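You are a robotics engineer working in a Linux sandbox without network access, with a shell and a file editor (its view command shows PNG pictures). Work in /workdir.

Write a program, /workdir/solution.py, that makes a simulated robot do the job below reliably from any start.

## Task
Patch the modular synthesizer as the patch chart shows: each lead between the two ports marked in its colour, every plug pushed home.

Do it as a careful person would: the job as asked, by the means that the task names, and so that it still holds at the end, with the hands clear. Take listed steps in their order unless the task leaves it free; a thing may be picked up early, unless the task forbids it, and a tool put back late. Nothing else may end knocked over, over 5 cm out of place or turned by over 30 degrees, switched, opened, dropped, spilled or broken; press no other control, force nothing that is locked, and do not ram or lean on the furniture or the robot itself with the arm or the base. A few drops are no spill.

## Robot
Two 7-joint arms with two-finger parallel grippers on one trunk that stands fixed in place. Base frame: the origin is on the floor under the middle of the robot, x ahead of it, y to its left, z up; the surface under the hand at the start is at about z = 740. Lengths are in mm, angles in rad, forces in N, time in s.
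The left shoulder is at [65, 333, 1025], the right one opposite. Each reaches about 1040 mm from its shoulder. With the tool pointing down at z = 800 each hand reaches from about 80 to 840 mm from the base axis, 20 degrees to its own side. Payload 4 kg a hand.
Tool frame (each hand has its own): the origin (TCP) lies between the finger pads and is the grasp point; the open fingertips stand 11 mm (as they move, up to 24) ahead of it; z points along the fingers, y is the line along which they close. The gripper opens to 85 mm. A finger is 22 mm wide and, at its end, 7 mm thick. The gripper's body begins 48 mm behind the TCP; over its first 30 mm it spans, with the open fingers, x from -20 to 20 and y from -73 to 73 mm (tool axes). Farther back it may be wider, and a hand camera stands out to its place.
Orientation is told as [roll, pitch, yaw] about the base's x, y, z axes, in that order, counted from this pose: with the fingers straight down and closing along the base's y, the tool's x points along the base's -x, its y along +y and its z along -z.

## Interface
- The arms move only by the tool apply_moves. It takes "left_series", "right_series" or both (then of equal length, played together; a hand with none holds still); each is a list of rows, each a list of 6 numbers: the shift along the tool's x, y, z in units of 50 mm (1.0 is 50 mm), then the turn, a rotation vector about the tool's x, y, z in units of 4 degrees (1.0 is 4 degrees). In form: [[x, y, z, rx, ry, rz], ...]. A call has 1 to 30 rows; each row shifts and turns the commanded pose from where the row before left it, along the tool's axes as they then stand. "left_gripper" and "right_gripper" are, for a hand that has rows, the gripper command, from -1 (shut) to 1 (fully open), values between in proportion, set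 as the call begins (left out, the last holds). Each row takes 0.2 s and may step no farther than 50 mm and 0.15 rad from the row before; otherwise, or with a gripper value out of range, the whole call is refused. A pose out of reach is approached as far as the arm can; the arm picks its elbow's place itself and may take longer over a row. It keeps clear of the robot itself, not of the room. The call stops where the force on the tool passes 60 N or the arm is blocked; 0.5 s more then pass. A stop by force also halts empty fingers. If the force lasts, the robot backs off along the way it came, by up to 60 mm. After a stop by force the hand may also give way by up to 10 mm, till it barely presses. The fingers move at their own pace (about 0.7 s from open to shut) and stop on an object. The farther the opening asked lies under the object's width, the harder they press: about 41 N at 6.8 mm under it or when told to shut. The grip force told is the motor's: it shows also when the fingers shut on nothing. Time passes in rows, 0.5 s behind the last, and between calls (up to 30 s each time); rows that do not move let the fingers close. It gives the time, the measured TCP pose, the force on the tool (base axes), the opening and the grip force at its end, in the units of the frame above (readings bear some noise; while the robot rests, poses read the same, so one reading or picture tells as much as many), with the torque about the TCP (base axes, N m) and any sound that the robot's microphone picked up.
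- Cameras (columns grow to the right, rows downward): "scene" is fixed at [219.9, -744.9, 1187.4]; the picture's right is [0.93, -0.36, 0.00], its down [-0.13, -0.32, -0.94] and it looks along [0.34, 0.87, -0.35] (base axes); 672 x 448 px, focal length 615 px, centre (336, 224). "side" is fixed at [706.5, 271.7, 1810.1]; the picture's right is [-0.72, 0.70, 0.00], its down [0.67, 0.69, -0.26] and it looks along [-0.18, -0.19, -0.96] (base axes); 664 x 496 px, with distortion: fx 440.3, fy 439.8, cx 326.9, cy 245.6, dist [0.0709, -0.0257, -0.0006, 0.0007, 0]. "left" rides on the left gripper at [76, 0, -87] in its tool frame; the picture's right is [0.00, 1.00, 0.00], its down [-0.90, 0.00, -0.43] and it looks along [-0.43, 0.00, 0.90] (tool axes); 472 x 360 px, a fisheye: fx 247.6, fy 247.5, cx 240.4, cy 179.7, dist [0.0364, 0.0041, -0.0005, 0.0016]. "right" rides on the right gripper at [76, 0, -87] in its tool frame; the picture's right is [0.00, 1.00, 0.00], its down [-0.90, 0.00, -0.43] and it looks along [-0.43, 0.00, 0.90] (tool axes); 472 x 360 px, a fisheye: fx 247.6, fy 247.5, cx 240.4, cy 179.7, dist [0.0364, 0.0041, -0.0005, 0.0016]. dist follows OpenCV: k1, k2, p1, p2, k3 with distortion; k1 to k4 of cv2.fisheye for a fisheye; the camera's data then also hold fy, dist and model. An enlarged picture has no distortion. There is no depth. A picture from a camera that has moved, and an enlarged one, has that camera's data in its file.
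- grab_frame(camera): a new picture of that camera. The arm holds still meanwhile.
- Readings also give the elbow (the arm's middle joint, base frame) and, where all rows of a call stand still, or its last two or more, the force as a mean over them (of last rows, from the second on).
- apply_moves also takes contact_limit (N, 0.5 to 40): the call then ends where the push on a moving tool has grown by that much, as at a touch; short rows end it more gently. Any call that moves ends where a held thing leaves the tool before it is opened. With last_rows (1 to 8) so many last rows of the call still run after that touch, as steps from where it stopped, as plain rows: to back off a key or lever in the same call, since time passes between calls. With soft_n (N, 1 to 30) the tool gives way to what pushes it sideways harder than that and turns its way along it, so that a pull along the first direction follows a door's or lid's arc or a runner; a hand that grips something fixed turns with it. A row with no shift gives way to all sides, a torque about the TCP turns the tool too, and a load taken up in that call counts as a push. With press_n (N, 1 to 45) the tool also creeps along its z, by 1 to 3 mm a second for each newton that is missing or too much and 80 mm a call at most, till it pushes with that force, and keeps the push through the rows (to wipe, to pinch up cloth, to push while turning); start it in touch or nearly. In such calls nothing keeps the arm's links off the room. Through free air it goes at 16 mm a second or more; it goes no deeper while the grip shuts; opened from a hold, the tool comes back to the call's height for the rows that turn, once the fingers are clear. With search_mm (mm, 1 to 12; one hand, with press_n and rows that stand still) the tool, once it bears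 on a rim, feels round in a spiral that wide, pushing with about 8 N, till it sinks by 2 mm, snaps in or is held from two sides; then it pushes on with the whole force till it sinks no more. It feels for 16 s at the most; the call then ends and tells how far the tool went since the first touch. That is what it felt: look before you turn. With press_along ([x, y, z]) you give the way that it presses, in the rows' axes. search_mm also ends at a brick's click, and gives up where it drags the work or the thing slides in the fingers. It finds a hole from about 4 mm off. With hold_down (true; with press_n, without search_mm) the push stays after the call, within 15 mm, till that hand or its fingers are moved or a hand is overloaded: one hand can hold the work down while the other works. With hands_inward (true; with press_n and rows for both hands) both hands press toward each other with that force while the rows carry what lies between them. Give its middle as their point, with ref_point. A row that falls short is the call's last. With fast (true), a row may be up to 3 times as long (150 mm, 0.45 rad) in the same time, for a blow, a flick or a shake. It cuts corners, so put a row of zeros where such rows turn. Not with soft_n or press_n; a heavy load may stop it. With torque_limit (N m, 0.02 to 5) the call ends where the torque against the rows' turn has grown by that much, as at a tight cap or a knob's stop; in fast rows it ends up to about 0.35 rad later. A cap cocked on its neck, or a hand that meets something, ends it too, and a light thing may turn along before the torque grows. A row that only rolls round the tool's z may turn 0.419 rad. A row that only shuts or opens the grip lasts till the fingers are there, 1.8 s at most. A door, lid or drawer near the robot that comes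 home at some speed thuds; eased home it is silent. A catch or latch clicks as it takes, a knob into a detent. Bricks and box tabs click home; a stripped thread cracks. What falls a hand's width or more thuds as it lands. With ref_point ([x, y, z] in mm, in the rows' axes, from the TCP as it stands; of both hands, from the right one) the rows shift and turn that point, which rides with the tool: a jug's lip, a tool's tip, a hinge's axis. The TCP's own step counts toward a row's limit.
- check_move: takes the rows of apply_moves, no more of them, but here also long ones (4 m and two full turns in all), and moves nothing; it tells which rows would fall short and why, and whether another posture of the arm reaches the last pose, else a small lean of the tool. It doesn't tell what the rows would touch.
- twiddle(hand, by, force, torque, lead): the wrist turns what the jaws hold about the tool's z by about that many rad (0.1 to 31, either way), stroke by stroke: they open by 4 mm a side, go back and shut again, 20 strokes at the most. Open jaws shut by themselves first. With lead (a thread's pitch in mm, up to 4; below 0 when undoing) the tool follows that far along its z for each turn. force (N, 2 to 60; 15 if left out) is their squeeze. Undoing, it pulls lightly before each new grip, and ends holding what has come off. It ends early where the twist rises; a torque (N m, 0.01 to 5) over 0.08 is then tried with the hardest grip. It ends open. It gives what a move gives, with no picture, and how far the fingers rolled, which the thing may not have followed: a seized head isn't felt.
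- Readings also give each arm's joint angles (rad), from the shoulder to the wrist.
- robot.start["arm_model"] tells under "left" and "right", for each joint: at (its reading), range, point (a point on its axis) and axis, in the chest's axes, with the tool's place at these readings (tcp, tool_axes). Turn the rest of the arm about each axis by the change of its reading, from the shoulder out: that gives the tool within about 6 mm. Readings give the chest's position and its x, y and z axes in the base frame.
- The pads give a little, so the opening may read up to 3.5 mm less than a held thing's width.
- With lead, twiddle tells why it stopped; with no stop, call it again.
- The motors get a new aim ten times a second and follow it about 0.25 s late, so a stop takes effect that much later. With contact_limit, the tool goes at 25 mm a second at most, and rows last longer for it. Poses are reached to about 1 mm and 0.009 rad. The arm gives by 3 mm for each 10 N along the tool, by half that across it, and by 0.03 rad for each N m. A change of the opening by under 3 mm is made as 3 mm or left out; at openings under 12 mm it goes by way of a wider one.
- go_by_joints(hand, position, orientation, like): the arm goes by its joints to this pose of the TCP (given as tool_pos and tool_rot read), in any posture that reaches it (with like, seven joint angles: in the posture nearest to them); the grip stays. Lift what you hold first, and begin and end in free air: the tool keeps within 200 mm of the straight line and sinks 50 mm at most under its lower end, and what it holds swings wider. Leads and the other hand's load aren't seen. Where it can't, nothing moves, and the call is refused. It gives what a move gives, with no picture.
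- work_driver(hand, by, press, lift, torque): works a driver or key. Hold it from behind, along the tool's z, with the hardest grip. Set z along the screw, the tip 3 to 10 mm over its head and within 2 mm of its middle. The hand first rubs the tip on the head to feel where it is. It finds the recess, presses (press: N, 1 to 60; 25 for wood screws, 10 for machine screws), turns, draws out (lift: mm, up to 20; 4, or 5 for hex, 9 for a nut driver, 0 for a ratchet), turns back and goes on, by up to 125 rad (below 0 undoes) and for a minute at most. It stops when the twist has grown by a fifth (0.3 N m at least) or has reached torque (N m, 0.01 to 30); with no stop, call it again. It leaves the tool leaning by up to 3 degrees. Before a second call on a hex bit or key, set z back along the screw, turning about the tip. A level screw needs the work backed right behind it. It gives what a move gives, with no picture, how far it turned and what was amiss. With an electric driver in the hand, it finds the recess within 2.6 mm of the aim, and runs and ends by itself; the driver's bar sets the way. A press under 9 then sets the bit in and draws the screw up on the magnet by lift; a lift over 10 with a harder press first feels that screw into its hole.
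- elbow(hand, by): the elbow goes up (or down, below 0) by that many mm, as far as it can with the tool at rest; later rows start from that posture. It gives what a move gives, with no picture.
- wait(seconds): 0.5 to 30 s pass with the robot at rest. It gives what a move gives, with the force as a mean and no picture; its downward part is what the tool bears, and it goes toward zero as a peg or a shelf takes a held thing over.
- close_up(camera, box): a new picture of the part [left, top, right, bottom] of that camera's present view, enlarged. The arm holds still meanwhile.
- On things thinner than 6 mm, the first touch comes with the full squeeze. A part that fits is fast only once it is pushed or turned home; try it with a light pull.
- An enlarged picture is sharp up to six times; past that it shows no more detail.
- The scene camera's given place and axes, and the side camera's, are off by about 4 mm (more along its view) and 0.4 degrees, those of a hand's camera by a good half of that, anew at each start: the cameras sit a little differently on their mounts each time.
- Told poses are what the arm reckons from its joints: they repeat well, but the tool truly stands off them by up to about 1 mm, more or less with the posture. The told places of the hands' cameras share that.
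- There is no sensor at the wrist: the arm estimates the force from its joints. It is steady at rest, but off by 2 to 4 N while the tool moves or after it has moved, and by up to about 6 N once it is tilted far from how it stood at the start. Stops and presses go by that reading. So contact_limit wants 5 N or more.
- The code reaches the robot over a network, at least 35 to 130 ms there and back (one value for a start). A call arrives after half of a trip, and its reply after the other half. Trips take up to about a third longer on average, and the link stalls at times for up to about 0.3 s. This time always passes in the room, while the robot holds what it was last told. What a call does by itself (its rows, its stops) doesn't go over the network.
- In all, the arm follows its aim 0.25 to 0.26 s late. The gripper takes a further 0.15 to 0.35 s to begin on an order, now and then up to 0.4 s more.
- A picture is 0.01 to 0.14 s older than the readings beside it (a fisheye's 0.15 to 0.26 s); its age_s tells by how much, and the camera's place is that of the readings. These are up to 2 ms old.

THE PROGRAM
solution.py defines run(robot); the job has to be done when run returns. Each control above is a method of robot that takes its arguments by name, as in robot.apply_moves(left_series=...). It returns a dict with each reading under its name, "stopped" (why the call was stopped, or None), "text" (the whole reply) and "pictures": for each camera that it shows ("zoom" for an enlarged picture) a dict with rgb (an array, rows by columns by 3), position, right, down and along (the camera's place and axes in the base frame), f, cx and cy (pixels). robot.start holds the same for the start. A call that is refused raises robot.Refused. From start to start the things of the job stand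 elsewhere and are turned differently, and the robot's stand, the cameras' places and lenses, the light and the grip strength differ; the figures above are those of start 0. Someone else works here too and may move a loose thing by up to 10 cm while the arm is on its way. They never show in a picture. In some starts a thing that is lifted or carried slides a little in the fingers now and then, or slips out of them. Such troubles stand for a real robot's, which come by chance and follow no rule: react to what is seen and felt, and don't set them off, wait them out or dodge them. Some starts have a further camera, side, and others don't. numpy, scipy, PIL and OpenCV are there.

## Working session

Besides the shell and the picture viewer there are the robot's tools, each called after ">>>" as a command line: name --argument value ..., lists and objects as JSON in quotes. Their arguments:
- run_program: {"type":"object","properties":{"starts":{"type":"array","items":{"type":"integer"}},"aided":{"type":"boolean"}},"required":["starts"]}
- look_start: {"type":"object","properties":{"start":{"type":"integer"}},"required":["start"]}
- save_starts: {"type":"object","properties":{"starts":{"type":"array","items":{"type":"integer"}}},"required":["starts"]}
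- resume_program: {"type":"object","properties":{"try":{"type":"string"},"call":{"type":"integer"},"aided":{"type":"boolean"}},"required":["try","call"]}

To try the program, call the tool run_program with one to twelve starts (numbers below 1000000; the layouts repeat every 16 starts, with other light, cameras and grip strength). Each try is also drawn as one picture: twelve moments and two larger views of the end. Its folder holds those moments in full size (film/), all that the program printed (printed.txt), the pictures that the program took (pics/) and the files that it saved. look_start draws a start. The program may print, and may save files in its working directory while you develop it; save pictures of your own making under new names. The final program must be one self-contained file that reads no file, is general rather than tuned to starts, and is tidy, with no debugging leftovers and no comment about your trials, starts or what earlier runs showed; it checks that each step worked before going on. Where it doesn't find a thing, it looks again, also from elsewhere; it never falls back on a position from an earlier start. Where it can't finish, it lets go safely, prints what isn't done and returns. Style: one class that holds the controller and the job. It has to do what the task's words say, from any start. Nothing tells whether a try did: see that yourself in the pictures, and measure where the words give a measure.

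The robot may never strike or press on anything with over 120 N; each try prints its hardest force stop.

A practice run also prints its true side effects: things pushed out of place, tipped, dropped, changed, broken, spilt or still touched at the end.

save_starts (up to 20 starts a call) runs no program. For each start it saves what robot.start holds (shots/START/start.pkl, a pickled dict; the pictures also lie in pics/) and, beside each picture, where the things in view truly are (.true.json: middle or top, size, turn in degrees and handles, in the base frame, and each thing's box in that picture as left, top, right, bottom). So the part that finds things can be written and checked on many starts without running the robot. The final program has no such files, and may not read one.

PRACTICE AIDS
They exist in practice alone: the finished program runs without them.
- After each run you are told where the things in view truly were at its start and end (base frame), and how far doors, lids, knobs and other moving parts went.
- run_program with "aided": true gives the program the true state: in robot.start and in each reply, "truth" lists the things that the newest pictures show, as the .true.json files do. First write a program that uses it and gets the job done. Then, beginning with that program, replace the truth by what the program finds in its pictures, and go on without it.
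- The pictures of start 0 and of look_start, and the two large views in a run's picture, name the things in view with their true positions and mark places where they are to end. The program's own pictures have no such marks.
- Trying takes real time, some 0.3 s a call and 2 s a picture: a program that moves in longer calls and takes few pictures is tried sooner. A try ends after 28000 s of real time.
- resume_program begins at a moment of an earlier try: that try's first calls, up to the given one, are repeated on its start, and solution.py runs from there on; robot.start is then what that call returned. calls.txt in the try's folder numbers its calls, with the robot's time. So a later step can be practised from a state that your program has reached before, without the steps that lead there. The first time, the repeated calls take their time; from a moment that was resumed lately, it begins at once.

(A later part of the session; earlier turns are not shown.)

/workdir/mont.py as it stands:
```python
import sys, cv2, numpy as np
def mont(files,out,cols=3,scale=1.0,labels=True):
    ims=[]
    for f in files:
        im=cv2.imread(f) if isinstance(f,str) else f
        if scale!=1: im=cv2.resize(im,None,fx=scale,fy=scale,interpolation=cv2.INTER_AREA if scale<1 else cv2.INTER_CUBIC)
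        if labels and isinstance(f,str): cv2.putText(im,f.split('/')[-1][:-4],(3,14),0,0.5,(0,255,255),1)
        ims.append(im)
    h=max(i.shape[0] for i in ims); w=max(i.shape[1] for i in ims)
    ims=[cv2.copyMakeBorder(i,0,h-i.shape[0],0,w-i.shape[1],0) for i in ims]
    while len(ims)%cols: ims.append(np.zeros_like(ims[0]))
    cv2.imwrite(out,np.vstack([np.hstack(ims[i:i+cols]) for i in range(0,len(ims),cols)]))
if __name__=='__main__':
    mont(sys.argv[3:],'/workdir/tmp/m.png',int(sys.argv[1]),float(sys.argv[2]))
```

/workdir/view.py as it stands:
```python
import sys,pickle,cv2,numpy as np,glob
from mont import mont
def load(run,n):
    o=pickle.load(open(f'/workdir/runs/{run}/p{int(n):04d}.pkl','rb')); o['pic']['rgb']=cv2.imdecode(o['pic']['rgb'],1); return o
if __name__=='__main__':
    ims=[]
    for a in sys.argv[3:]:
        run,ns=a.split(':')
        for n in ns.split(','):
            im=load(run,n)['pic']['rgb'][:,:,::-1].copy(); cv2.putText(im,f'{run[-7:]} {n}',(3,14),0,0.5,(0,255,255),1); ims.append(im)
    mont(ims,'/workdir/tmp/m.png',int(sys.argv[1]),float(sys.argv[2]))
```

>>> run_program --starts '[142,130,134,141,143,132,129,131]' --aided true

```text
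start 142: the program ran to its end; ended at 1073 s after 569 calls; force stops 0; side effects: none; picture: runs/031_start142/film.png
truly, at the start (base frame, mm): red lead middle [496.0, 397.0, 742.0]; red plug middle [491.0, 301.0, 744.0], turned 45.0 degrees; red plug middle [530.0, 308.0, 744.0], turned 153.0 degrees; yellow lead middle [457.0, -169.0, 742.0]; yellow plug middle [446.0, -74.0, 744.0], turned 150.0 degrees; yellow plug middle [486.0, -78.0, 744.0], turned 21.0 degrees; blue lead middle [450.0, 327.0, 742.0]; blue plug middle [433.0, 232.0, 744.0], turned 38.0 degrees; blue plug middle [473.0, 234.0, 744.0], turned 146.0 degrees; green lead middle [624.0, -216.0, 742.0]; green plug middle [596.0, -125.0, 744.0], turned 132.0 degrees; green plug middle [636.0, -121.0, 744.0], turned 25.0 degrees; orange lead middle [657.0, 408.0, 743.0]; orange plug middle [621.0, 318.0, 744.0], turned 166.0 degrees; orange plug middle [660.0, 314.0, 745.0], turned -173.0 degrees; purple lead middle [675.0, -232.0, 744.0]
truly, at the end (base frame, mm): red lead middle [683.0, 196.0, 882.0]; red plug middle [657.0, 163.0, 801.0], turned -145.0 degrees; red plug middle [654.0, 211.0, 801.0], turned 130.0 degrees; yellow lead middle [665.0, 168.0, 882.0]; yellow plug middle [621.0, 209.0, 801.0], turned -24.0 degrees; yellow plug middle [660.0, 115.0, 800.0], turned 50.0 degrees; blue lead middle [670.0, 122.0, 881.0]; blue plug middle [624.0, 161.0, 801.0], turned -144.0 degrees; blue plug middle [663.0, 68.0, 801.0], turned 167.0 degrees; green lead middle [659.0, 70.0, 880.0]; green plug middle [633.0, 18.0, 801.0], turned -24.0 degrees; green plug middle [627.0, 113.0, 800.0], turned 15.0 degrees; orange lead middle [660.0, 64.0, 872.0]; orange plug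 middle [597.0, 63.0, 801.0], turned -150.0 degrees; orange plug middle [666.0, 20.0, 801.0], turned -166.0 degrees; purple lead middle [673.0, 28.0, 833.0]
All leads are patched.
seated 14 sim 1073.0 real 1350

start 130: the program ran to its end; ended at 1106 s after 569 calls; force stops 0; side effects: none; picture: runs/031_start130/film.png
truly, at the start (base frame, mm): red lead middle [496.0, 365.0, 742.0]; red plug middle [427.0, 298.0, 744.0], turned 2.0 degrees; red plug middle [460.0, 276.0, 744.0], turned 110.0 degrees; yellow lead middle [429.0, -204.0, 742.0]; yellow plug middle [431.0, -109.0, 744.0], turned 142.0 degrees; yellow plug middle [470.0, -118.0, 744.0], turned 13.0 degrees; blue lead middle [603.0, 427.0, 742.0]; blue plug middle [578.0, 334.0, 744.0], turned 37.0 degrees; blue plug middle [618.0, 332.0, 744.0], turned 134.0 degrees; green lead middle [629.0, -244.0, 742.0]; green plug middle [602.0, -152.0, 744.0], turned 160.0 degrees; green plug middle [642.0, -149.0, 744.0], turned 31.0 degrees; orange lead middle [668.0, 441.0, 742.0]; orange plug middle [655.0, 350.0, 744.0], turned 19.0 degrees; orange plug middle [695.0, 350.0, 744.0], turned 156.0 degrees; purple lead middle [719.0, -252.0, 742.0]
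truly, at the end (base frame, mm): red lead middle [702.0, 197.0, 876.0]; red plug middle [665.0, 213.0, 801.0], turned -143.0 degrees; red plug middle [672.0, 166.0, 801.0], turned 173.0 degrees; yellow lead middle [686.0, 175.0, 875.0]; yellow plug middle [679.0, 119.0, 801.0], turned -21.0 degrees; yellow plug middle [632.0, 209.0, 801.0], turned 20.0 degrees; blue lead middle [693.0, 129.0, 875.0]; blue plug middle [639.0, 161.0, 801.0], turned -134.0 degrees; blue plug middle [686.0, 71.0, 801.0], turned 176.0 degrees; green lead middle [682.0, 73.0, 880.0]; green plug middle [661.0, 19.0, 801.0], turned -14.0 degrees; green plug middle [646.0, 114.0, 801.0], turned 12.0 degrees; orange lead middle [682.0, 71.0, 867.0]; orange plug middle [621.0, 61.0, 801.0], turned -141.0 degrees; orange plug middle [693.0, 24.0, 801.0], turned -146.0 degrees; purple lead middle [699.0, 33.0, 832.0]
All leads are patched.
seated 14 sim 1105.8 real 1325

start 134: the program ran to its end; ended at 1347 s after 701 calls; force stops 0; side effects: none; picture: runs/031_start134/film.png
truly, at the start (base frame, mm): red lead middle [518.0, 298.0, 742.0]; red plug middle [501.0, 204.0, 744.0], turned 38.0 degrees; red plug middle [541.0, 205.0, 744.0], turned 146.0 degrees; yellow lead middle [555.0, -198.0, 742.0]; yellow plug middle [561.0, -102.0, 744.0], turned 142.0 degrees; yellow plug middle [600.0, -113.0, 744.0], turned 16.0 degrees; blue lead middle [645.0, 425.0, 742.0]; blue plug middle [614.0, 335.0, 744.0], turned 29.0 degrees; blue plug middle [654.0, 330.0, 744.0], turned 137.0 degrees; green lead middle [528.0, -107.0, 742.0]; green plug middle [520.0, -12.0, 744.0], turned 154.0 degrees; green plug middle [560.0, -17.0, 744.0], turned 27.0 degrees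; orange lead middle [755.0, 304.0, 742.0]; orange plug middle [776.0, 226.0, 744.0], turned 25.0 degrees; orange plug middle [816.0, 229.0, 744.0], turned 159.0 degrees; purple lead middle [814.0, -222.0, 742.0]
truly, at the end (base frame, mm): red lead middle [718.0, 212.0, 856.0]; red plug middle [682.0, 177.0, 801.0], turned -153.0 degrees; red plug middle [681.0, 225.0, 801.0], turned 138.0 degrees; yellow lead middle [688.0, 180.0, 884.0]; yellow plug middle [648.0, 224.0, 801.0], turned -30.0 degrees; yellow plug middle [683.0, 129.0, 801.0], turned 51.0 degrees; blue lead middle [690.0, 135.0, 883.0]; blue plug middle [649.0, 176.0, 801.0], turned -143.0 degrees; blue plug middle [684.0, 81.0, 801.0], turned 170.0 degrees; green lead middle [684.0, 80.0, 877.0]; green plug middle [652.0, 32.0, 801.0], turned -23.0 degrees; green plug middle [650.0, 128.0, 800.0], turned 10.0 degrees; orange lead middle [652.0, 85.0, 864.0]; orange plug middle [685.0, 33.0, 801.0], turned -82.0 degrees; orange plug middle [618.0, 79.0, 801.0], turned -139.0 degrees; purple lead middle [693.0, 40.0, 834.0]
Trouble: the black lead is no longer where it was.
Trouble: the black lead lay out of the fingers' reach.
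Trouble: the black lead lay out of the fingers' reach.
Trouble: the black lead lay out of the fingers' reach.
Trouble: the black lead lay out of the fingers' reach.
All leads are patched.
seated 14 sim 1346.6 real 1599

start 141: the program ran to its end; ended at 1091 s after 581 calls; force stops 0; side effects: none; picture: runs/031_start141/film.png
truly, at the start (base frame, mm): red lead middle [479.0, 356.0, 742.0]; red plug middle [476.0, 260.0, 744.0], turned 47.0 degrees; red plug middle [516.0, 268.0, 744.0], turned 154.0 degrees; yellow lead middle [551.0, -147.0, 742.0]; yellow plug middle [576.0, -55.0, 744.0], turned 128.0 degrees; yellow plug middle [612.0, -73.0, 744.0], turned -1.0 degrees; blue lead middle [653.0, 469.0, 742.0]; blue plug middle [617.0, 380.0, 744.0], turned 8.0 degrees; blue plug middle [657.0, 374.0, 744.0], turned 144.0 degrees; green lead middle [680.0, -196.0, 742.0]; green plug middle [661.0, -102.0, 744.0], turned 154.0 degrees; green plug middle [701.0, -103.0, 744.0], turned 26.0 degrees; orange lead middle [715.0, 496.0, 743.0]; orange plug middle [690.0, 408.0, 744.0], turned 14.0 degrees; orange plug middle [729.0, 404.0, 744.0], turned 147.0 degrees; purple lead middle [740.0, -177.0, 742.0]
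truly, at the end (base frame, mm): red lead middle [742.0, 248.0, 876.0]; red plug middle [705.0, 265.0, 801.0], turned -143.0 degrees; red plug middle [711.0, 217.0, 801.0], turned 174.0 degrees; yellow lead middle [727.0, 226.0, 873.0]; yellow plug middle [717.0, 169.0, 800.0], turned -24.0 degrees; yellow plug middle [672.0, 260.0, 801.0], turned 20.0 degrees; blue lead middle [734.0, 179.0, 872.0]; blue plug middle [678.0, 213.0, 801.0], turned -139.0 degrees; blue plug middle [723.0, 122.0, 801.0], turned 177.0 degrees; green lead middle [722.0, 117.0, 878.0]; green plug middle [696.0, 70.0, 800.0], turned -55.0 degrees; green plug middle [684.0, 165.0, 801.0], turned 19.0 degrees; orange lead middle [721.0, 121.0, 863.0]; orange plug middle [658.0, 113.0, 801.0], turned -155.0 degrees; orange plug middle [729.0, 74.0, 801.0], turned -143.0 degrees; purple lead middle [735.0, 83.0, 832.0]
Trouble: the lead slipped out of the right hand.
All leads are patched.
seated 14 sim 1091.1 real 1319

start 143: the program ran to its end; ended at 1151 s after 592 calls; force stops 0; side effects: none; picture: runs/031_start143/film.png
truly, at the start (base frame, mm): red lead middle [515.0, 419.0, 742.0]; red plug middle [480.0, 330.0, 744.0], turned 27.0 degrees; red plug middle [520.0, 323.0, 744.0], turned 135.0 degrees; yellow lead middle [527.0, -241.0, 742.0]; yellow plug middle [503.0, -149.0, 744.0], turned 158.0 degrees; yellow plug middle [543.0, -147.0, 744.0], turned 29.0 degrees; blue lead middle [590.0, 436.0, 742.0]; blue plug middle [575.0, 342.0, 744.0], turned 27.0 degrees; blue plug middle [615.0, 344.0, 744.0], turned 148.0 degrees; green lead middle [633.0, -235.0, 742.0]; green plug middle [594.0, -148.0, 744.0], turned 167.0 degrees; green plug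 middle [633.0, -140.0, 744.0], turned 38.0 degrees; orange lead middle [669.0, 443.0, 742.0]; orange plug middle [655.0, 353.0, 744.0], turned 15.0 degrees; orange plug middle [695.0, 352.0, 744.0], turned 140.0 degrees; purple lead middle [694.0, -251.0, 742.0]
truly, at the end (base frame, mm): red lead middle [632.0, 198.0, 883.0]; red plug middle [609.0, 167.0, 801.0], turned -138.0 degrees; red plug middle [602.0, 214.0, 801.0], turned 137.0 degrees; yellow lead middle [619.0, 173.0, 881.0]; yellow plug middle [569.0, 209.0, 801.0], turned -16.0 degrees; yellow plug middle [617.0, 119.0, 801.0], turned 54.0 degrees; blue lead middle [627.0, 128.0, 879.0]; blue plug middle [577.0, 161.0, 801.0], turned -134.0 degrees; blue plug middle [624.0, 72.0, 801.0], turned -175.0 degrees; green lead middle [619.0, 73.0, 881.0]; green plug middle [599.0, 19.0, 800.0], turned -24.0 degrees; green plug middle [584.0, 114.0, 801.0], turned 26.0 degrees; orange lead middle [619.0, 73.0, 868.0]; orange plug middle [559.0, 62.0, 801.0], turned -141.0 degrees; orange plug middle [632.0, 24.0, 801.0], turned -138.0 degrees; purple lead middle [639.0, 34.0, 833.0]
All leads are patched.
seated 14 sim 1150.5 real 1462

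start 132: the program ran to its end; ended at 1097 s after 584 calls; force stops 0; side effects: none; picture: runs/031_start132/film.png
truly, at the start (base frame, mm): red lead middle [403.0, 320.0, 742.0]; red plug middle [429.0, 229.0, 744.0], turned 64.0 degrees; red plug middle [464.0, 247.0, 744.0], turned 172.0 degrees; yellow lead middle [516.0, -164.0, 742.0]; yellow plug middle [442.0, -103.0, 744.0], turned -167.0 degrees; yellow plug middle [473.0, -78.0, 744.0], turned 74.0 degrees; blue lead middle [583.0, 441.0, 742.0]; blue plug middle [557.0, 350.0, 744.0], turned 26.0 degrees; blue plug middle [597.0, 350.0, 744.0], turned 163.0 degrees; green lead middle [560.0, -77.0, 745.0]; green plug middle [495.0, -10.0, 744.0], turned -151.0 degrees; green plug middle [528.0, 14.0, 744.0], turned -146.0 degrees; orange lead middle [662.0, 440.0, 742.0]; orange plug middle [635.0, 350.0, 744.0], turned 15.0 degrees; orange plug middle [674.0, 347.0, 744.0], turned 156.0 degrees; purple lead middle [590.0, -211.0, 742.0]
truly, at the end (base frame, mm): red lead middle [721.0, 189.0, 875.0]; red plug middle [687.0, 210.0, 801.0], turned -152.0 degrees; red plug middle [686.0, 162.0, 801.0], turned 166.0 degrees; yellow lead middle [705.0, 170.0, 871.0]; yellow plug middle [685.0, 114.0, 801.0], turned -23.0 degrees; yellow plug middle [654.0, 211.0, 801.0], turned 9.0 degrees; blue lead middle [704.0, 114.0, 869.0]; blue plug middle [653.0, 163.0, 801.0], turned -178.0 degrees; blue plug middle [685.0, 66.0, 801.0], turned 171.0 degrees; green lead middle [651.0, 68.0, 836.0]; green plug middle [652.0, 115.0, 801.0], turned 22.0 degrees; green plug middle [651.0, 19.0, 801.0], turned -11.0 degrees; orange lead middle [685.0, 67.0, 860.0]; orange plug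 middle [619.0, 67.0, 801.0], turned -162.0 degrees; orange plug middle [684.0, 18.0, 801.0], turned -159.0 degrees; purple lead middle [696.0, 26.0, 847.0]
All leads are patched.
seated 14 sim 1096.6 real 1372

start 129: the program ran to its end; ended at 1062 s after 566 calls; force stops 0; side effects: none; picture: runs/031_start129/film.png
truly, at the start (base frame, mm): red lead middle [453.0, 412.0, 742.0]; red plug middle [481.0, 320.0, 744.0], turned 47.0 degrees; red plug middle [515.0, 339.0, 745.0], turned -160.0 degrees; yellow lead middle [419.0, -98.0, 742.0]; yellow plug middle [454.0, -9.0, 744.0], turned 121.0 degrees; yellow plug middle [488.0, -32.0, 744.0], turned -8.0 degrees; blue lead middle [544.0, 306.0, 742.0]; blue plug middle [508.0, 215.0, 744.0], turned 61.0 degrees; blue plug middle [548.0, 213.0, 744.0], turned 141.0 degrees; green lead middle [575.0, -259.0, 742.0]; green plug middle [550.0, -166.0, 744.0], turned 158.0 degrees; green plug middle [590.0, -164.0, 744.0], turned 29.0 degrees; orange lead middle [653.0, 430.0, 742.0]; orange plug middle [640.0, 335.0, 744.0], turned 41.0 degrees; orange plug middle [680.0, 338.0, 744.0], turned 148.0 degrees; purple lead middle [760.0, -245.0, 742.0]
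truly, at the end (base frame, mm): red lead middle [733.0, 186.0, 875.0]; red plug middle [701.0, 213.0, 801.0], turned -162.0 degrees; red plug middle [695.0, 166.0, 801.0], turned 161.0 degrees; yellow lead middle [712.0, 170.0, 873.0]; yellow plug middle [688.0, 118.0, 801.0], turned -39.0 degrees; yellow plug middle [669.0, 218.0, 800.0], turned 8.0 degrees; blue lead middle [706.0, 115.0, 872.0]; blue plug middle [662.0, 170.0, 801.0], turned 180.0 degrees; blue plug middle [681.0, 71.0, 801.0], turned 156.0 degrees; green lead middle [682.0, 72.0, 875.0]; green plug middle [641.0, 28.0, 801.0], turned -33.0 degrees; green plug middle [655.0, 123.0, 800.0], turned 1.0 degrees; orange lead middle [679.0, 71.0, 867.0]; orange plug middle [616.0, 80.0, 801.0], turned -163.0 degrees; orange plug middle [674.0, 23.0, 801.0], turned -174.0 degrees; purple lead middle [685.0, 28.0, 842.0]
All leads are patched.
seated 14 sim 1062.2 real 1357

start 131: the program ran to its end; ended at 1082 s after 573 calls; force stops 0; side effects: none; picture: runs/031_start131/film.png
truly, at the start (base frame, mm): red lead middle [459.0, 393.0, 742.0]; red plug middle [431.0, 302.0, 744.0], turned 31.0 degrees; red plug middle [470.0, 298.0, 744.0], turned 138.0 degrees; yellow lead middle [577.0, -230.0, 745.0]; yellow plug middle [522.0, -158.0, 744.0], turned -163.0 degrees; yellow plug middle [557.0, -132.0, 745.0], turned -83.0 degrees; blue lead middle [588.0, 402.0, 742.0]; blue plug middle [568.0, 309.0, 744.0], turned 43.0 degrees; blue plug middle [608.0, 309.0, 744.0], turned 136.0 degrees; green lead middle [603.0, -236.0, 742.0]; green plug middle [607.0, -137.0, 744.0], turned 154.0 degrees; green plug middle [644.0, -153.0, 744.0], turned 122.0 degrees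; orange lead middle [670.0, 420.0, 742.0]; orange plug middle [639.0, 329.0, 744.0], turned 29.0 degrees; orange plug middle [679.0, 324.0, 744.0], turned 137.0 degrees; purple lead middle [708.0, -249.0, 742.0]
truly, at the end (base frame, mm): red lead middle [661.0, 200.0, 874.0]; red plug middle [622.0, 217.0, 801.0], turned -142.0 degrees; red plug middle [630.0, 170.0, 801.0], turned 177.0 degrees; yellow lead middle [636.0, 175.0, 883.0]; yellow plug middle [589.0, 212.0, 801.0], turned -17.0 degrees; yellow plug middle [638.0, 122.0, 801.0], turned 54.0 degrees; blue lead middle [645.0, 130.0, 883.0]; blue plug middle [597.0, 164.0, 801.0], turned -131.0 degrees; blue plug middle [646.0, 75.0, 801.0], turned 180.0 degrees; green lead middle [639.0, 79.0, 882.0]; green plug middle [622.0, 22.0, 801.0], turned -13.0 degrees; green plug middle [606.0, 117.0, 801.0], turned 23.0 degrees; orange lead middle [641.0, 74.0, 873.0]; orange plug middle [581.0, 64.0, 801.0], turned -140.0 degrees; orange plug middle [654.0, 28.0, 801.0], turned -156.0 degrees; purple lead middle [660.0, 37.0, 832.0]
All leads are patched.
seated 14 sim 1081.9 real 1370
```

View /workdir/runs/031_start134/film.png

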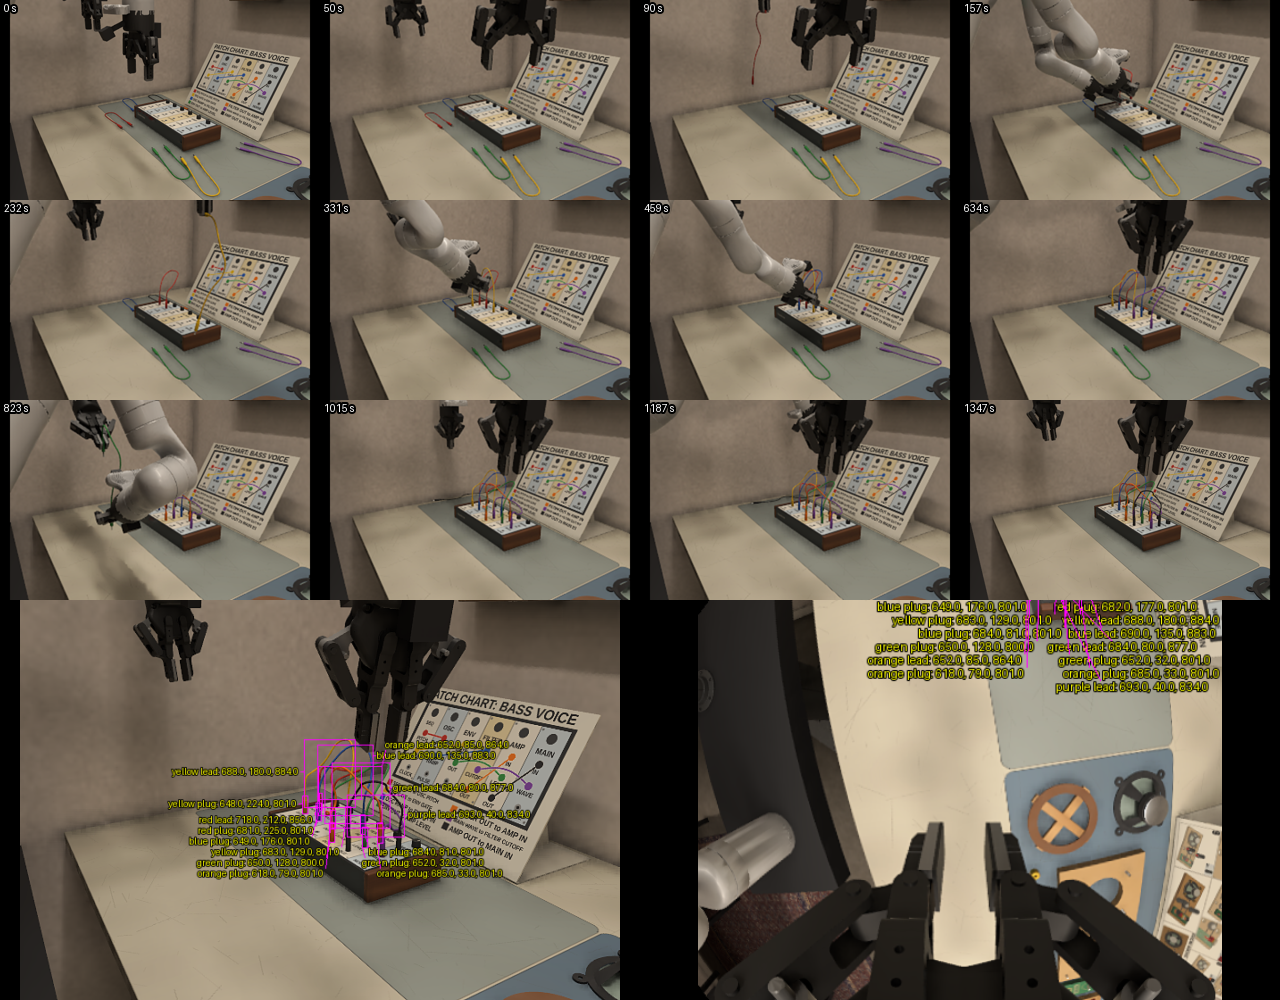

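```bash
cd /workdir/runs/031_start134 && awk '/STEP black/{f=1} f' log.txt | grep -E '^##|close_up' | cut -c1-220 | head -80; grep -E '## wall|## panel' log.txt
```

```text
## STEP black {'left': None, 'right': None}
480 close_up {'camera': 'left', 'box': [92, 20, 302, 215]}
## TROUBLE the black lead is no longer where it was
## STEP black {'left': None, 'right': None}
## wall 498.0362822604453 394.0 card [ 832.9 -127.1  738. ] [1008.9  286.5 1023.5]
## lying black 290 0.68 [627.7 468.9 744.6] no truth;
484 close_up {'camera': 'left', 'box': [183, 128, 300, 227]}
## lying black 60 0.64 [625.1 468.3 744.6] no truth;
486 close_up {'camera': 'left', 'box': [81, 16, 280, 207]}
## lying black 100 0.65 [624.4 470.1 744.6] no truth;
## grasp c88.2 NO draw None [624.4 470.1] lean[-23. -18.]
## touch -0.4
## TROUBLE the black lead lay out of the fingers' reach
## STEP black {'left': None, 'right': None}
## wall 497.0362822604453 393.0 card [ 832.9 -127.1  738. ] [1008.9  286.5 1023.5]
## lying black 290 0.46 [667.7 464.8 744.6] no truth;
504 close_up {'camera': 'left', 'box': [158, 124, 275, 225]}
## lying black 290 0.49 [ 591.1 -314.1  744.6] no truth; 0.47 [ 668.3 -315.6  744.6] no truth;
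508 close_up {'camera': 'right', 'box': [160, 159, 271, 249]}
509 close_up {'camera': 'right', 'box': [207, 160, 318, 250]}
## lying black 290 0.55 [944.6 206.9 744.6] no truth; 0.54 [958.  199.9 744.6] no truth;
519 close_up {'camera': 'left', 'box': [288, 153, 387, 243]}
## lying black 60 0.72 [945.7 205.5 744.6] no truth; 0.61 [978.  188.7 744.6] no truth;
521 close_up {'camera': 'left', 'box': [165, 133, 399, 324]}
## lying black 100 0.50 [1041.3  137.8  744.6] no truth; 0.50 [1041.9  160.4  744.6] no truth;
## grasp c3299.6 NO draw None [1041.9  160.4] lean[-23.  18.]
## TROUBLE the black lead lay out of the fingers' reach
## STEP black {'left': None, 'right': None}
## wall 497.0362822604453 393.0 card [ 832.9 -127.1  738. ] [1008.9  286.5 1023.5]
## lying black 290 0.50 [611.8 488.  744.6] no truth;
525 close_up {'camera': 'left', 'box': [194, 139, 309, 235]}
## lying black 290 0.46 [ 591.3 -313.5  744.6] no truth; 0.46 [ 668.4 -313.4  744.6] no truth;
529 close_up {'camera': 'right', 'box': [160, 159, 272, 250]}
530 close_up {'camera': 'right', 'box': [207, 159, 319, 250]}
## lying black 290 0.70 [930.  477.6 744.6] no truth; 0.54 [957.4 199.8 744.6] no truth;
540 close_up {'camera': 'left', 'box': [295, 0, 399, 104]}
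## lying black 60 0.86 [931.9 477.5 744.6] no truth;
541 close_up {'camera': 'left', 'box': [294, 155, 393, 245]}
## lying black 60 0.72 [945.7 205.5 744.6] no truth; 0.61 [978.  188.8 744.6] no truth;
543 close_up {'camera': 'left', 'box': [197, 0, 424, 86]}
## lying black 100 0.85 [932.4 477.5 744.6] no truth;
## grasp c361.0 NO draw None [932.4 477.5] lean[-23.  18.]
## touch 0.0
## TROUBLE the black lead lay out of the fingers' reach
## STEP black {'left': None, 'right': None}
## wall 497.0362822604453 393.0 card [ 832.9 -127.1  738. ] [1008.9  286.5 1023.5]
## lying black 290 0.46 [611.7 487.8 744.6] no truth;
561 close_up {'camera': 'left', 'box': [195, 139, 310, 235]}
## lying black 290 0.49 [ 590.4 -312.3  744.6] no truth; 0.47 [ 667.4 -312.5  744.6] no truth;
565 close_up {'camera': 'right', 'box': [160, 159, 272, 250]}
566 close_up {'camera': 'right', 'box': [207, 159, 319, 250]}
## lying black 290 0.71 [929.6 477.2 744.6] no truth; 0.56 [944.1 206.5 744.6] no truth;
576 close_up {'camera': 'left', 'box': [295, 0, 400, 105]}
## lying black 60 0.86 [934.2 475.3 744.6] no truth;
577 close_up {'camera': 'left', 'box': [288, 153, 388, 243]}
## lying black 60 0.72 [943.9 206.2 744.6] no truth; 0.60 [980.  187.6 744.6] no truth;
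579 close_up {'camera': 'left', 'box': [191, 0, 424, 84]}
## lying black 100 0.85 [933.6 476.5 744.6] no truth;
## grasp c374.8 NO draw None [933.6 476.5] lean[-23.  18.]
## touch -2.1
## TROUBLE the black lead lay out of the fingers' reach
## STEP black {'left': None, 'right': None}
## wall 498.0362822604453 394.0 card [ 832.9 -127.1  738. ] [1008.9  286.5 1023.5]
## lying black 290 0.63 [635.6 471.3 744.6] no truth; 0.61 [924.8 375.7 744.6] no truth;
597 close_up {'camera': 'left', 'box': [178, 129, 295, 228]}
## lying black 60 0.64 [633.9 472.  744.6] no truth;
598 close_up {'camera': 'left', 'box': [47, 74, 122, 181]}
## lying black 60 0.87 [928.1 375.7 744.6] no truth;
600 close_up {'camera': 'left', 'box': [85, 0, 412, 78]}
## lying black 100 0.75 [928.  376.  744.6] no truth;
## grasp c18.5 draw [-60.   -0.4  -0. ] [883.1 375. ] lean[-23.   0.]
## touch -0.5
## STEP black {'left': None, 'right': None}
613 close_up {'camera': 'left', 'box': [105, 0, 384, 114]}
## lying black 100 0.65 [891.7 396.2 744.6] no truth;
## grasp c3.1 draw None [891.7 396.2] lean[-23.  -0.]
615 close_up {'camera': 'left', 'box': [149, 84, 333, 209]}
## lying black 20 0.67 [890.  398.3 744.6] no truth;
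## grasp c9.1 draw None [890.  398.3] lean[-23.  -0.]
## touch -0.6
## panel [651.4 104.  789.4] 1.2 [-0.1 -0. ]
## wall 497.04008764180196 393.0 card [ 832.9 -127.1  738. ] [1008.9  286.5 1023.5]
## wall 498.0362822604453 394.0 card [ 832.9 -127.1  738. ] [1008.9  286.5 1023.5]
## wall 497.0362822604453 393.0 card [ 832.9 -127.1  738. ] [1008.9  286.5 1023.5]
## wall 497.0362822604453 393.0 card [ 832.9 -127.1  738. ] [1008.9  286.5 1023.5]
## wall 497.0362822604453 393.0 card [ 832.9 -127.1  738. ] [1008.9  286.5 1023.5]
## wall 498.0362822604453 394.0 card [ 832.9 -127.1  738. ] [1008.9  286.5 1023.5]
```

```bash
cd /workdir && python3 view.py 4 0.8 031_start134:480,483,486,503,504,519,524,539,560,575,596,600 && sed -n '/^486 /,/^503 /p' runs/031_start134/log.txt | cut -c1-150
```

```text
486 close_up {'camera': 'left', 'box': [81, 16, 280, 207]}
## lying black 100 0.65 [624.4 470.1 744.6] no truth;
## grasp c88.2 NO draw None [624.4 470.1] lean[-23. -18.]
487 t929 go_by |l n0 [ 733.6  372.8 1029.8] w19.6 F[ 1.  1. -1.] q[ 0.1  0.9  0.6  0.6  2.7 -1.6  0.2] el[ 386.  309. 1290.] 
488 t931 apply |l n7 [734.7 428.5 850.5] w0.0 F[ 0.  0. -1.] q[ 0.4  1.3  1.1  0.8  2.7 -1.3  0.2] el[ 432.  169. 1137.] 
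489 t933 apply |l n7 [733.9 458.6 789.5] w0.0 F[ 1. -0. -2.] q[ 0.4  1.4  1.1  0.8  2.7 -1.2  0.2] el[ 444.  178. 1107.] 
490 t938 apply |l n23 [734.  480.9 789.8] w0.0 F[ 0. -1.  0.] q[ 0.4  1.4  1.1  0.9  2.6 -1.2  0.2] el[ 448.  189. 1108.] stopped in row 19 (left hand
491 t940 apply |l n8 [734.1 480.9 789.5] w0.0 F[-0. -1.  1.] q[ 0.4  1.4  1.1  0.9  2.6 -1.2  0.2] el[ 448.  190. 1107.] stopped in row 5 (left hand):
492 t940 apply |l n2 [734.  479.7 789.4] w0.0 F[-0.  0. -1.] q[ 0.4  1.4  1.1  0.9  2.6 -1.2  0.2] el[ 448.  188. 1107.] 
493 t942 apply |l n4 [733.8 479.6 773.2] w0.0 F[ 1.  0. -1.] q[ 0.4  1.4  1.1  0.9  2.6 -1.2  0.2] el[ 449.  188. 1097.] 
494 t945 apply |l n17 [733.9 479.2 763.5] w0.0 F[ 0. -0.  1.] q[ 0.4  1.4  1.1  0.9  2.6 -1.2  0.2] el[ 450.  187. 1091.] stopped in row 11 (left hand
495 t946 apply |l n10 [733.9 479.2 763.4] w0.0 F[ 1. -1.  2.] q[ 0.4  1.4  1.1  0.9  2.6 -1.2  0.2] el[ 450.  187. 1091.] stopped in row 5 (left hand)
496 t947 apply |l n2 [733.5 479.2 764.3] w0.0 F[ 1. -1. -0.] q[ 0.4  1.4  1.1  0.9  2.6 -1.2  0.2] el[ 450.  187. 1092.] 
## touch -0.4
497 t950 apply |l n14 [733.8 419.3 764.9] w0.0 F[1. 2. 0.] q[ 0.4  1.4  1.1  0.8  2.6 -1.2  0.1] el[ 439.  157. 1087.] 
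498 t954 apply |l n13 [734.4 364.6 766.9] w0.0 F[-0.  2.  3.] q[ 0.3  1.3  0.9  0.8  2.4 -1.3  0.3] el[ 446.  215. 1147.] 
## TROUBLE the black lead lay out of the fingers' reach
## STEP black {'left': None, 'right': None}
499 t955 apply |l n6 [733.7 358.1 848.1] w0.0 F[ 1.  3. -0.] q[ 0.2  1.1  0.9  0.8  2.4 -1.5  0.3] el[ 438.  258. 1195.] 
500 t958 apply |l n11 [ 733.2  373.3 1029.9] w0.0 F[ 1.  0. -1.] q[ 0.2  0.9  0.9  0.6  2.4 -1.7  0.3] el[ 397.  283. 1272.] 
501 t963 go_by |l n0 [ 450.1  317.6 1069.8] w0.0 F[ 1.  2. -2.] q[ 0.8  0.3  1.3  1.6  2.7 -1.5 -1.3] el[ 159.  237. 1423.] 
502 t966 go_by |l n0 [ 630.9  368.4 1019.4] w0.0 F[ 2.  0. -0.] q[ 0.2  0.7  0.6  1.   2.7 -1.5 -1.3] el[ 331.  276. 1342.] 
503 grab_frame {'camera': 'left'}
```

View /workdir/tmp/m.png

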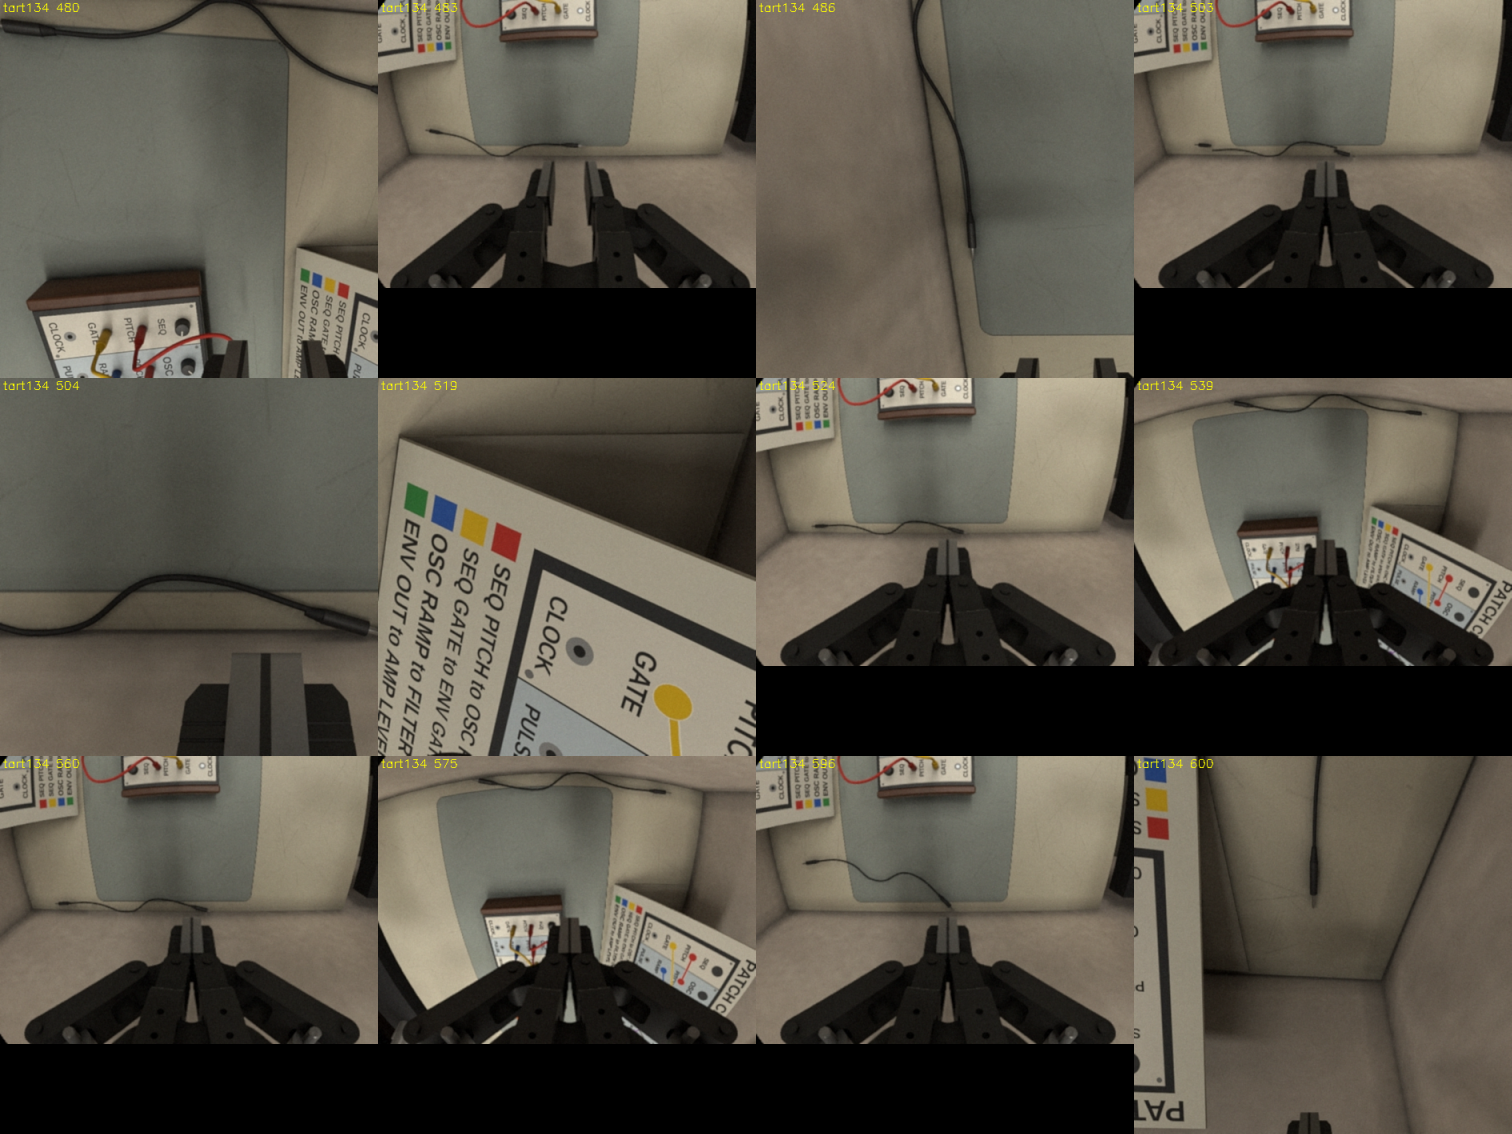

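```bash
cd /workdir/runs/031_start141 && n=$(grep -n 'TROUBLE' log.txt | head -1 | cut -d: -f1); sed -n "$((n-14)),$((n+32))p" log.txt | cut -c1-200 | sed 's/ q\[[^]]*\] el\[[^]]*\]//g'; cd ..; for r in 031*; do echo $r $(grep -c 'press 22 rock' $r/log.txt) rock, $(grep -c 'draw \[' $r/log.txt) draws, $(grep -c REFUSED $r/log.txt) refused, minstand $(grep '## standing' $r/log.txt | tail -56 | awk '{k=$3 $4; if ($6>m[k]) m[k]=$6} END{mn=9; for(k in m) if(m[k]<mn) mn=m[k]; print mn}'); done
```

```text
428 t813 go_by |l n0 [400.1 145.2 935.2] w19.5 F[-1. -4.  0.] 
429 t815 apply |l n4 [354.6 103.5 869.4] w39.5 F[ 0. -4.  0.] 
430 close_up {'camera': 'left', 'box': [78, 18, 247, 160]}
431 t816 apply |l n4 [445.5 102.3 870.6] w39.5 F[-0. -4. -0.] 
432 close_up {'camera': 'left', 'box': [235, 20, 404, 163]}
## dangling [390.4  -3.1 869.8] lean [-3.2 -2.5] 0.85 err [ 0.3 -0.2  2.3] tilt 4
433 t818 apply |l n5 [392.3  43.6 907.2] w39.5 F[-1. -4. -0.] 
434 close_up {'camera': 'left', 'box': [190, 136, 296, 237]}
435 t820 apply |l n6 [391.6  10.3 887.3] w39.5 F[-1. -5.  1.] 
436 t821 apply |l n1 [391.6  10.3 887.3] w8.8 F[-1. -5.  1.] 
## STEP green {'left': 'upright', 'right': 'across'}
437 t824 apply |l n8 [ 399.6   58.4 1005.2] w8.8 F[ 0. -5. -1.] |r n8 [ 399.6 -124.5 1015.6] w8.8 F[-0.  2. -1.] q[ 0.7  0.2  0.8  2.   2.2 
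438 t825 apply |l n9 [ 399.7   58.2 1026.5] w8.8 F[ 0. -4. -1.] |r n9 [399.5 -94.6 974.5] w0.0 F[0. 1. 0.] q[ 0.6  0.4  0.7  2.1  2.  -1.3 -
439 t826 wait 
## TROUBLE the lead slipped out of the right hand
## STEP green {'left': 'upright', 'right': None}
440 t829 go_by |r n0 [ 425.1 -179.5 1022.5] w0.0 F[-0.  3.  0.] 
441 t832 go_by |r n0 [ 450.3 -265.6 1070.3] w0.0 F[-0.  1. -0.] 
442 t834 go_by |l n0 [ 399.7   58.1 1039. ] w8.8 F[-1. -5. -1.] 
443 t836 go_by |l n0 [ 400.    58.  1074.7] w8.8 F[-1. -4.  1.] 
444 t839 go_by |r n0 [ 400.  -145.   934.5] w0.0 F[ 1.  2. -2.] 
445 t840 apply |r n4 [ 354.  -102.8  870.1] w40.0 F[0. 1. 0.] 
446 close_up {'camera': 'right', 'box': [234, 19, 403, 162]}
447 t842 apply |r n4 [ 445.9 -103.   870.8] w40.0 F[ 0.  1. -1.] 
448 close_up {'camera': 'right', 'box': [75, 20, 244, 162]}
## dangling [381.5   5.1 855.4] lean [4.8 3.6] 0.8 err [ 0.7  0.2 -0.1] tilt 6
449 t844 apply |r n6 [377.4 -42.8 892.4] w40.0 F[ 2.  1. -1.] 
450 close_up {'camera': 'right', 'box': [193, 136, 298, 239]}
451 t846 apply |r n6 [380.6  -8.7 872.4] w40.0 F[ 0.  1. -1.] 
452 t847 apply |r n1 [380.6  -8.8 872.4] w8.8 F[ 1.  1. -1.] 
## STEP green {'left': 'upright', 'right': 'upright'}
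453 t849 apply |l n7 [450.7  74.9 954.5] w8.8 F[ 0. -5. -0.] MARGIN j4 0.08 |r n7 [449.6 -75.3 954.7] w8.8 F[ 1.  2. -2.] q[ 0.3  0.3  0.2  
454 t852 go_by |l n0 [501.3 106.2 934.9] w8.8 F[ 1. -5.  1.] MARGIN j4 0.07 
455 t853 go_by |r n0 [515.2 -46.5 935.2] w8.8 F[-1.  2.  0.] 
456 t855 go_by |l n0 [551.9 138.2 915.9] w8.8 F[ 0. -3. -0.] MARGIN j4 0.13 
457 t857 go_by |r n0 [580.2 -17.6 915.5] w8.8 F[-0.  3.  0.] 
458 t859 go_by |l n0 [601.9 168.9 896.2] w8.8 F[ 0. -3.  0.] 
459 t860 go_by |r n0 [646.   10.  896.1] w8.8 F[0. 3. 1.] 
460 close_up {'camera': 'left', 'box': [120, 120, 391, 260]}
## register left (2, 1) 1.2 [684.2 164.3 790.5] [-0.2  0.3]
461 t862 go_by |l n0 [642.  165.8 860. ] w8.8 F[ 1. -3.  2.] 
## azimuth -10
462 t863 apply |l n4 [671.1 165.3 860.7] w8.8 F[-1. -2.  0.] 
463 close_up {'camera': 'left', 'box': [183, 170, 302, 289]}
## ahead green -0.5 true 0.1 dz -3.6 tilt 1
464 t864 apply |l n3 [672.  164.9 842.4] w8.8 F[ 1. -1.  1.] 
465 t869 apply |l n5 [670.9 164.7 818.3] w8.8 F[ 1. -2.  2.] the left tool went since the first touch: [-1.4, 0.1, -13.0] / heard: snap / st
031_start129 0 rock, 0 draws, 0 refused, minstand 0.49
031_start130 0 rock, 0 draws, 0 refused, minstand 0.47
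031_start131 0 rock, 0 draws, 0 refused, minstand 0.47
031_start132 0 rock, 1 draws, 0 refused, minstand 0.4
031_start134 0 rock, 1 draws, 0 refused, minstand 0.39
031_start141 0 rock, 0 draws, 0 refused, minstand 0.44
031_start142 2 rock, 0 draws, 0 refused, minstand 0.54
031_start143 0 rock, 0 draws, 0 refused, minstand 0.31
```

```bash
cd /workdir/runs; for r in 031* 030_start12[234]; do echo $r $(grep '## standing' $r/log.txt | tail -56 | awk '{k=$3 $4 $5; s[k]=s[k] " " $6 "/" $7; if ($6>m[k]) m[k]=$6} END{for(k in m) if(m[k]<0.52) printf "%s:%s; ", k, s[k]}'); done; grep close_up 031_start143/log.txt | tail -4 | cut -c1-30; cd ..; python3 view.py 2 1.6 031_start143:$(grep close_up runs/031_start143/log.txt | tail -4 | cut -d' ' -f1 | paste -sd,)
```

```text
031_start129 (3,1)purple: 0.49/0.5 0.49/0.5 0.33/3.0 0.33/2.5;
031_start130 (3,1)purple: 0.35/1.0 0.37/1.0 0.47/1.5 0.34/1.5;
031_start131 (3,1)purple: 0.42/1.5 0.47/1.5 0.28/1.0 0.25/-1.0;
031_start132 (3,1)purple: 0.45/0.5 0.46/2.5 0.33/1.0 0.29/6.0; (3,0)blue: 0.26/1.0 0.4/0.5 0.24/0.5 0.3/1.0;
031_start134 (4,1)green: 0.42/1.5 0.41/0.0 0.42/1.0 0.47/1.0; (3,1)purple: 0.39/1.0 0.39/1.5 0.27/2.5 0.29/1.0; (2,1)green: 0.26/0.5 0.22/1.5 0.44/0.5 0.38/0.0; (3,0)blue: 0.45/1.0 0.49/1.0 0.42/1.0 0.44/1.0; (0,0)red: 0.45/0.5 0.36/0.5 0.37/0.0 0.26/0.0;
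031_start141 (3,1)purple: 0.44/1.5 0.36/2.0 0.33/1.0 0.29/6.5;
031_start142
031_start143 (4,1)green: 0.38/1.5 0.43/1.0 0.46/1.0 0.48/1.0; (3,1)purple: 0.3/2.0 0.31/2.0 0.26/-3.0 0.22/10.0; (2,1)green: 0.38/0.5 0.27/-3.0 0.47/0.5 0.43/1.0; (3,0)blue: 0.37/1.0 0.45/0.5 0.39/0.5 0.37/1.0;
030_start122 (4,1)green: 0.45/1.0 0.49/1.0 0.28/3.5 0.35/2.5; (3,1)purple: 0.34/2.0 0.27/0.5 0.21/0.0 0.21/-3.0; (2,1)green: 0.5/1.0 0.28/1.0 0.35/1.0 0.31/3.0;
030_start123 (3,1)purple: 0.47/0.5 0.38/1.5 0.4/2.5 0.36/2.5;
030_start124
580 close_up {'camera': 'right
583 close_up {'camera': 'right
588 close_up {'camera': 'left'
590 close_up {'camera': 'left'
```

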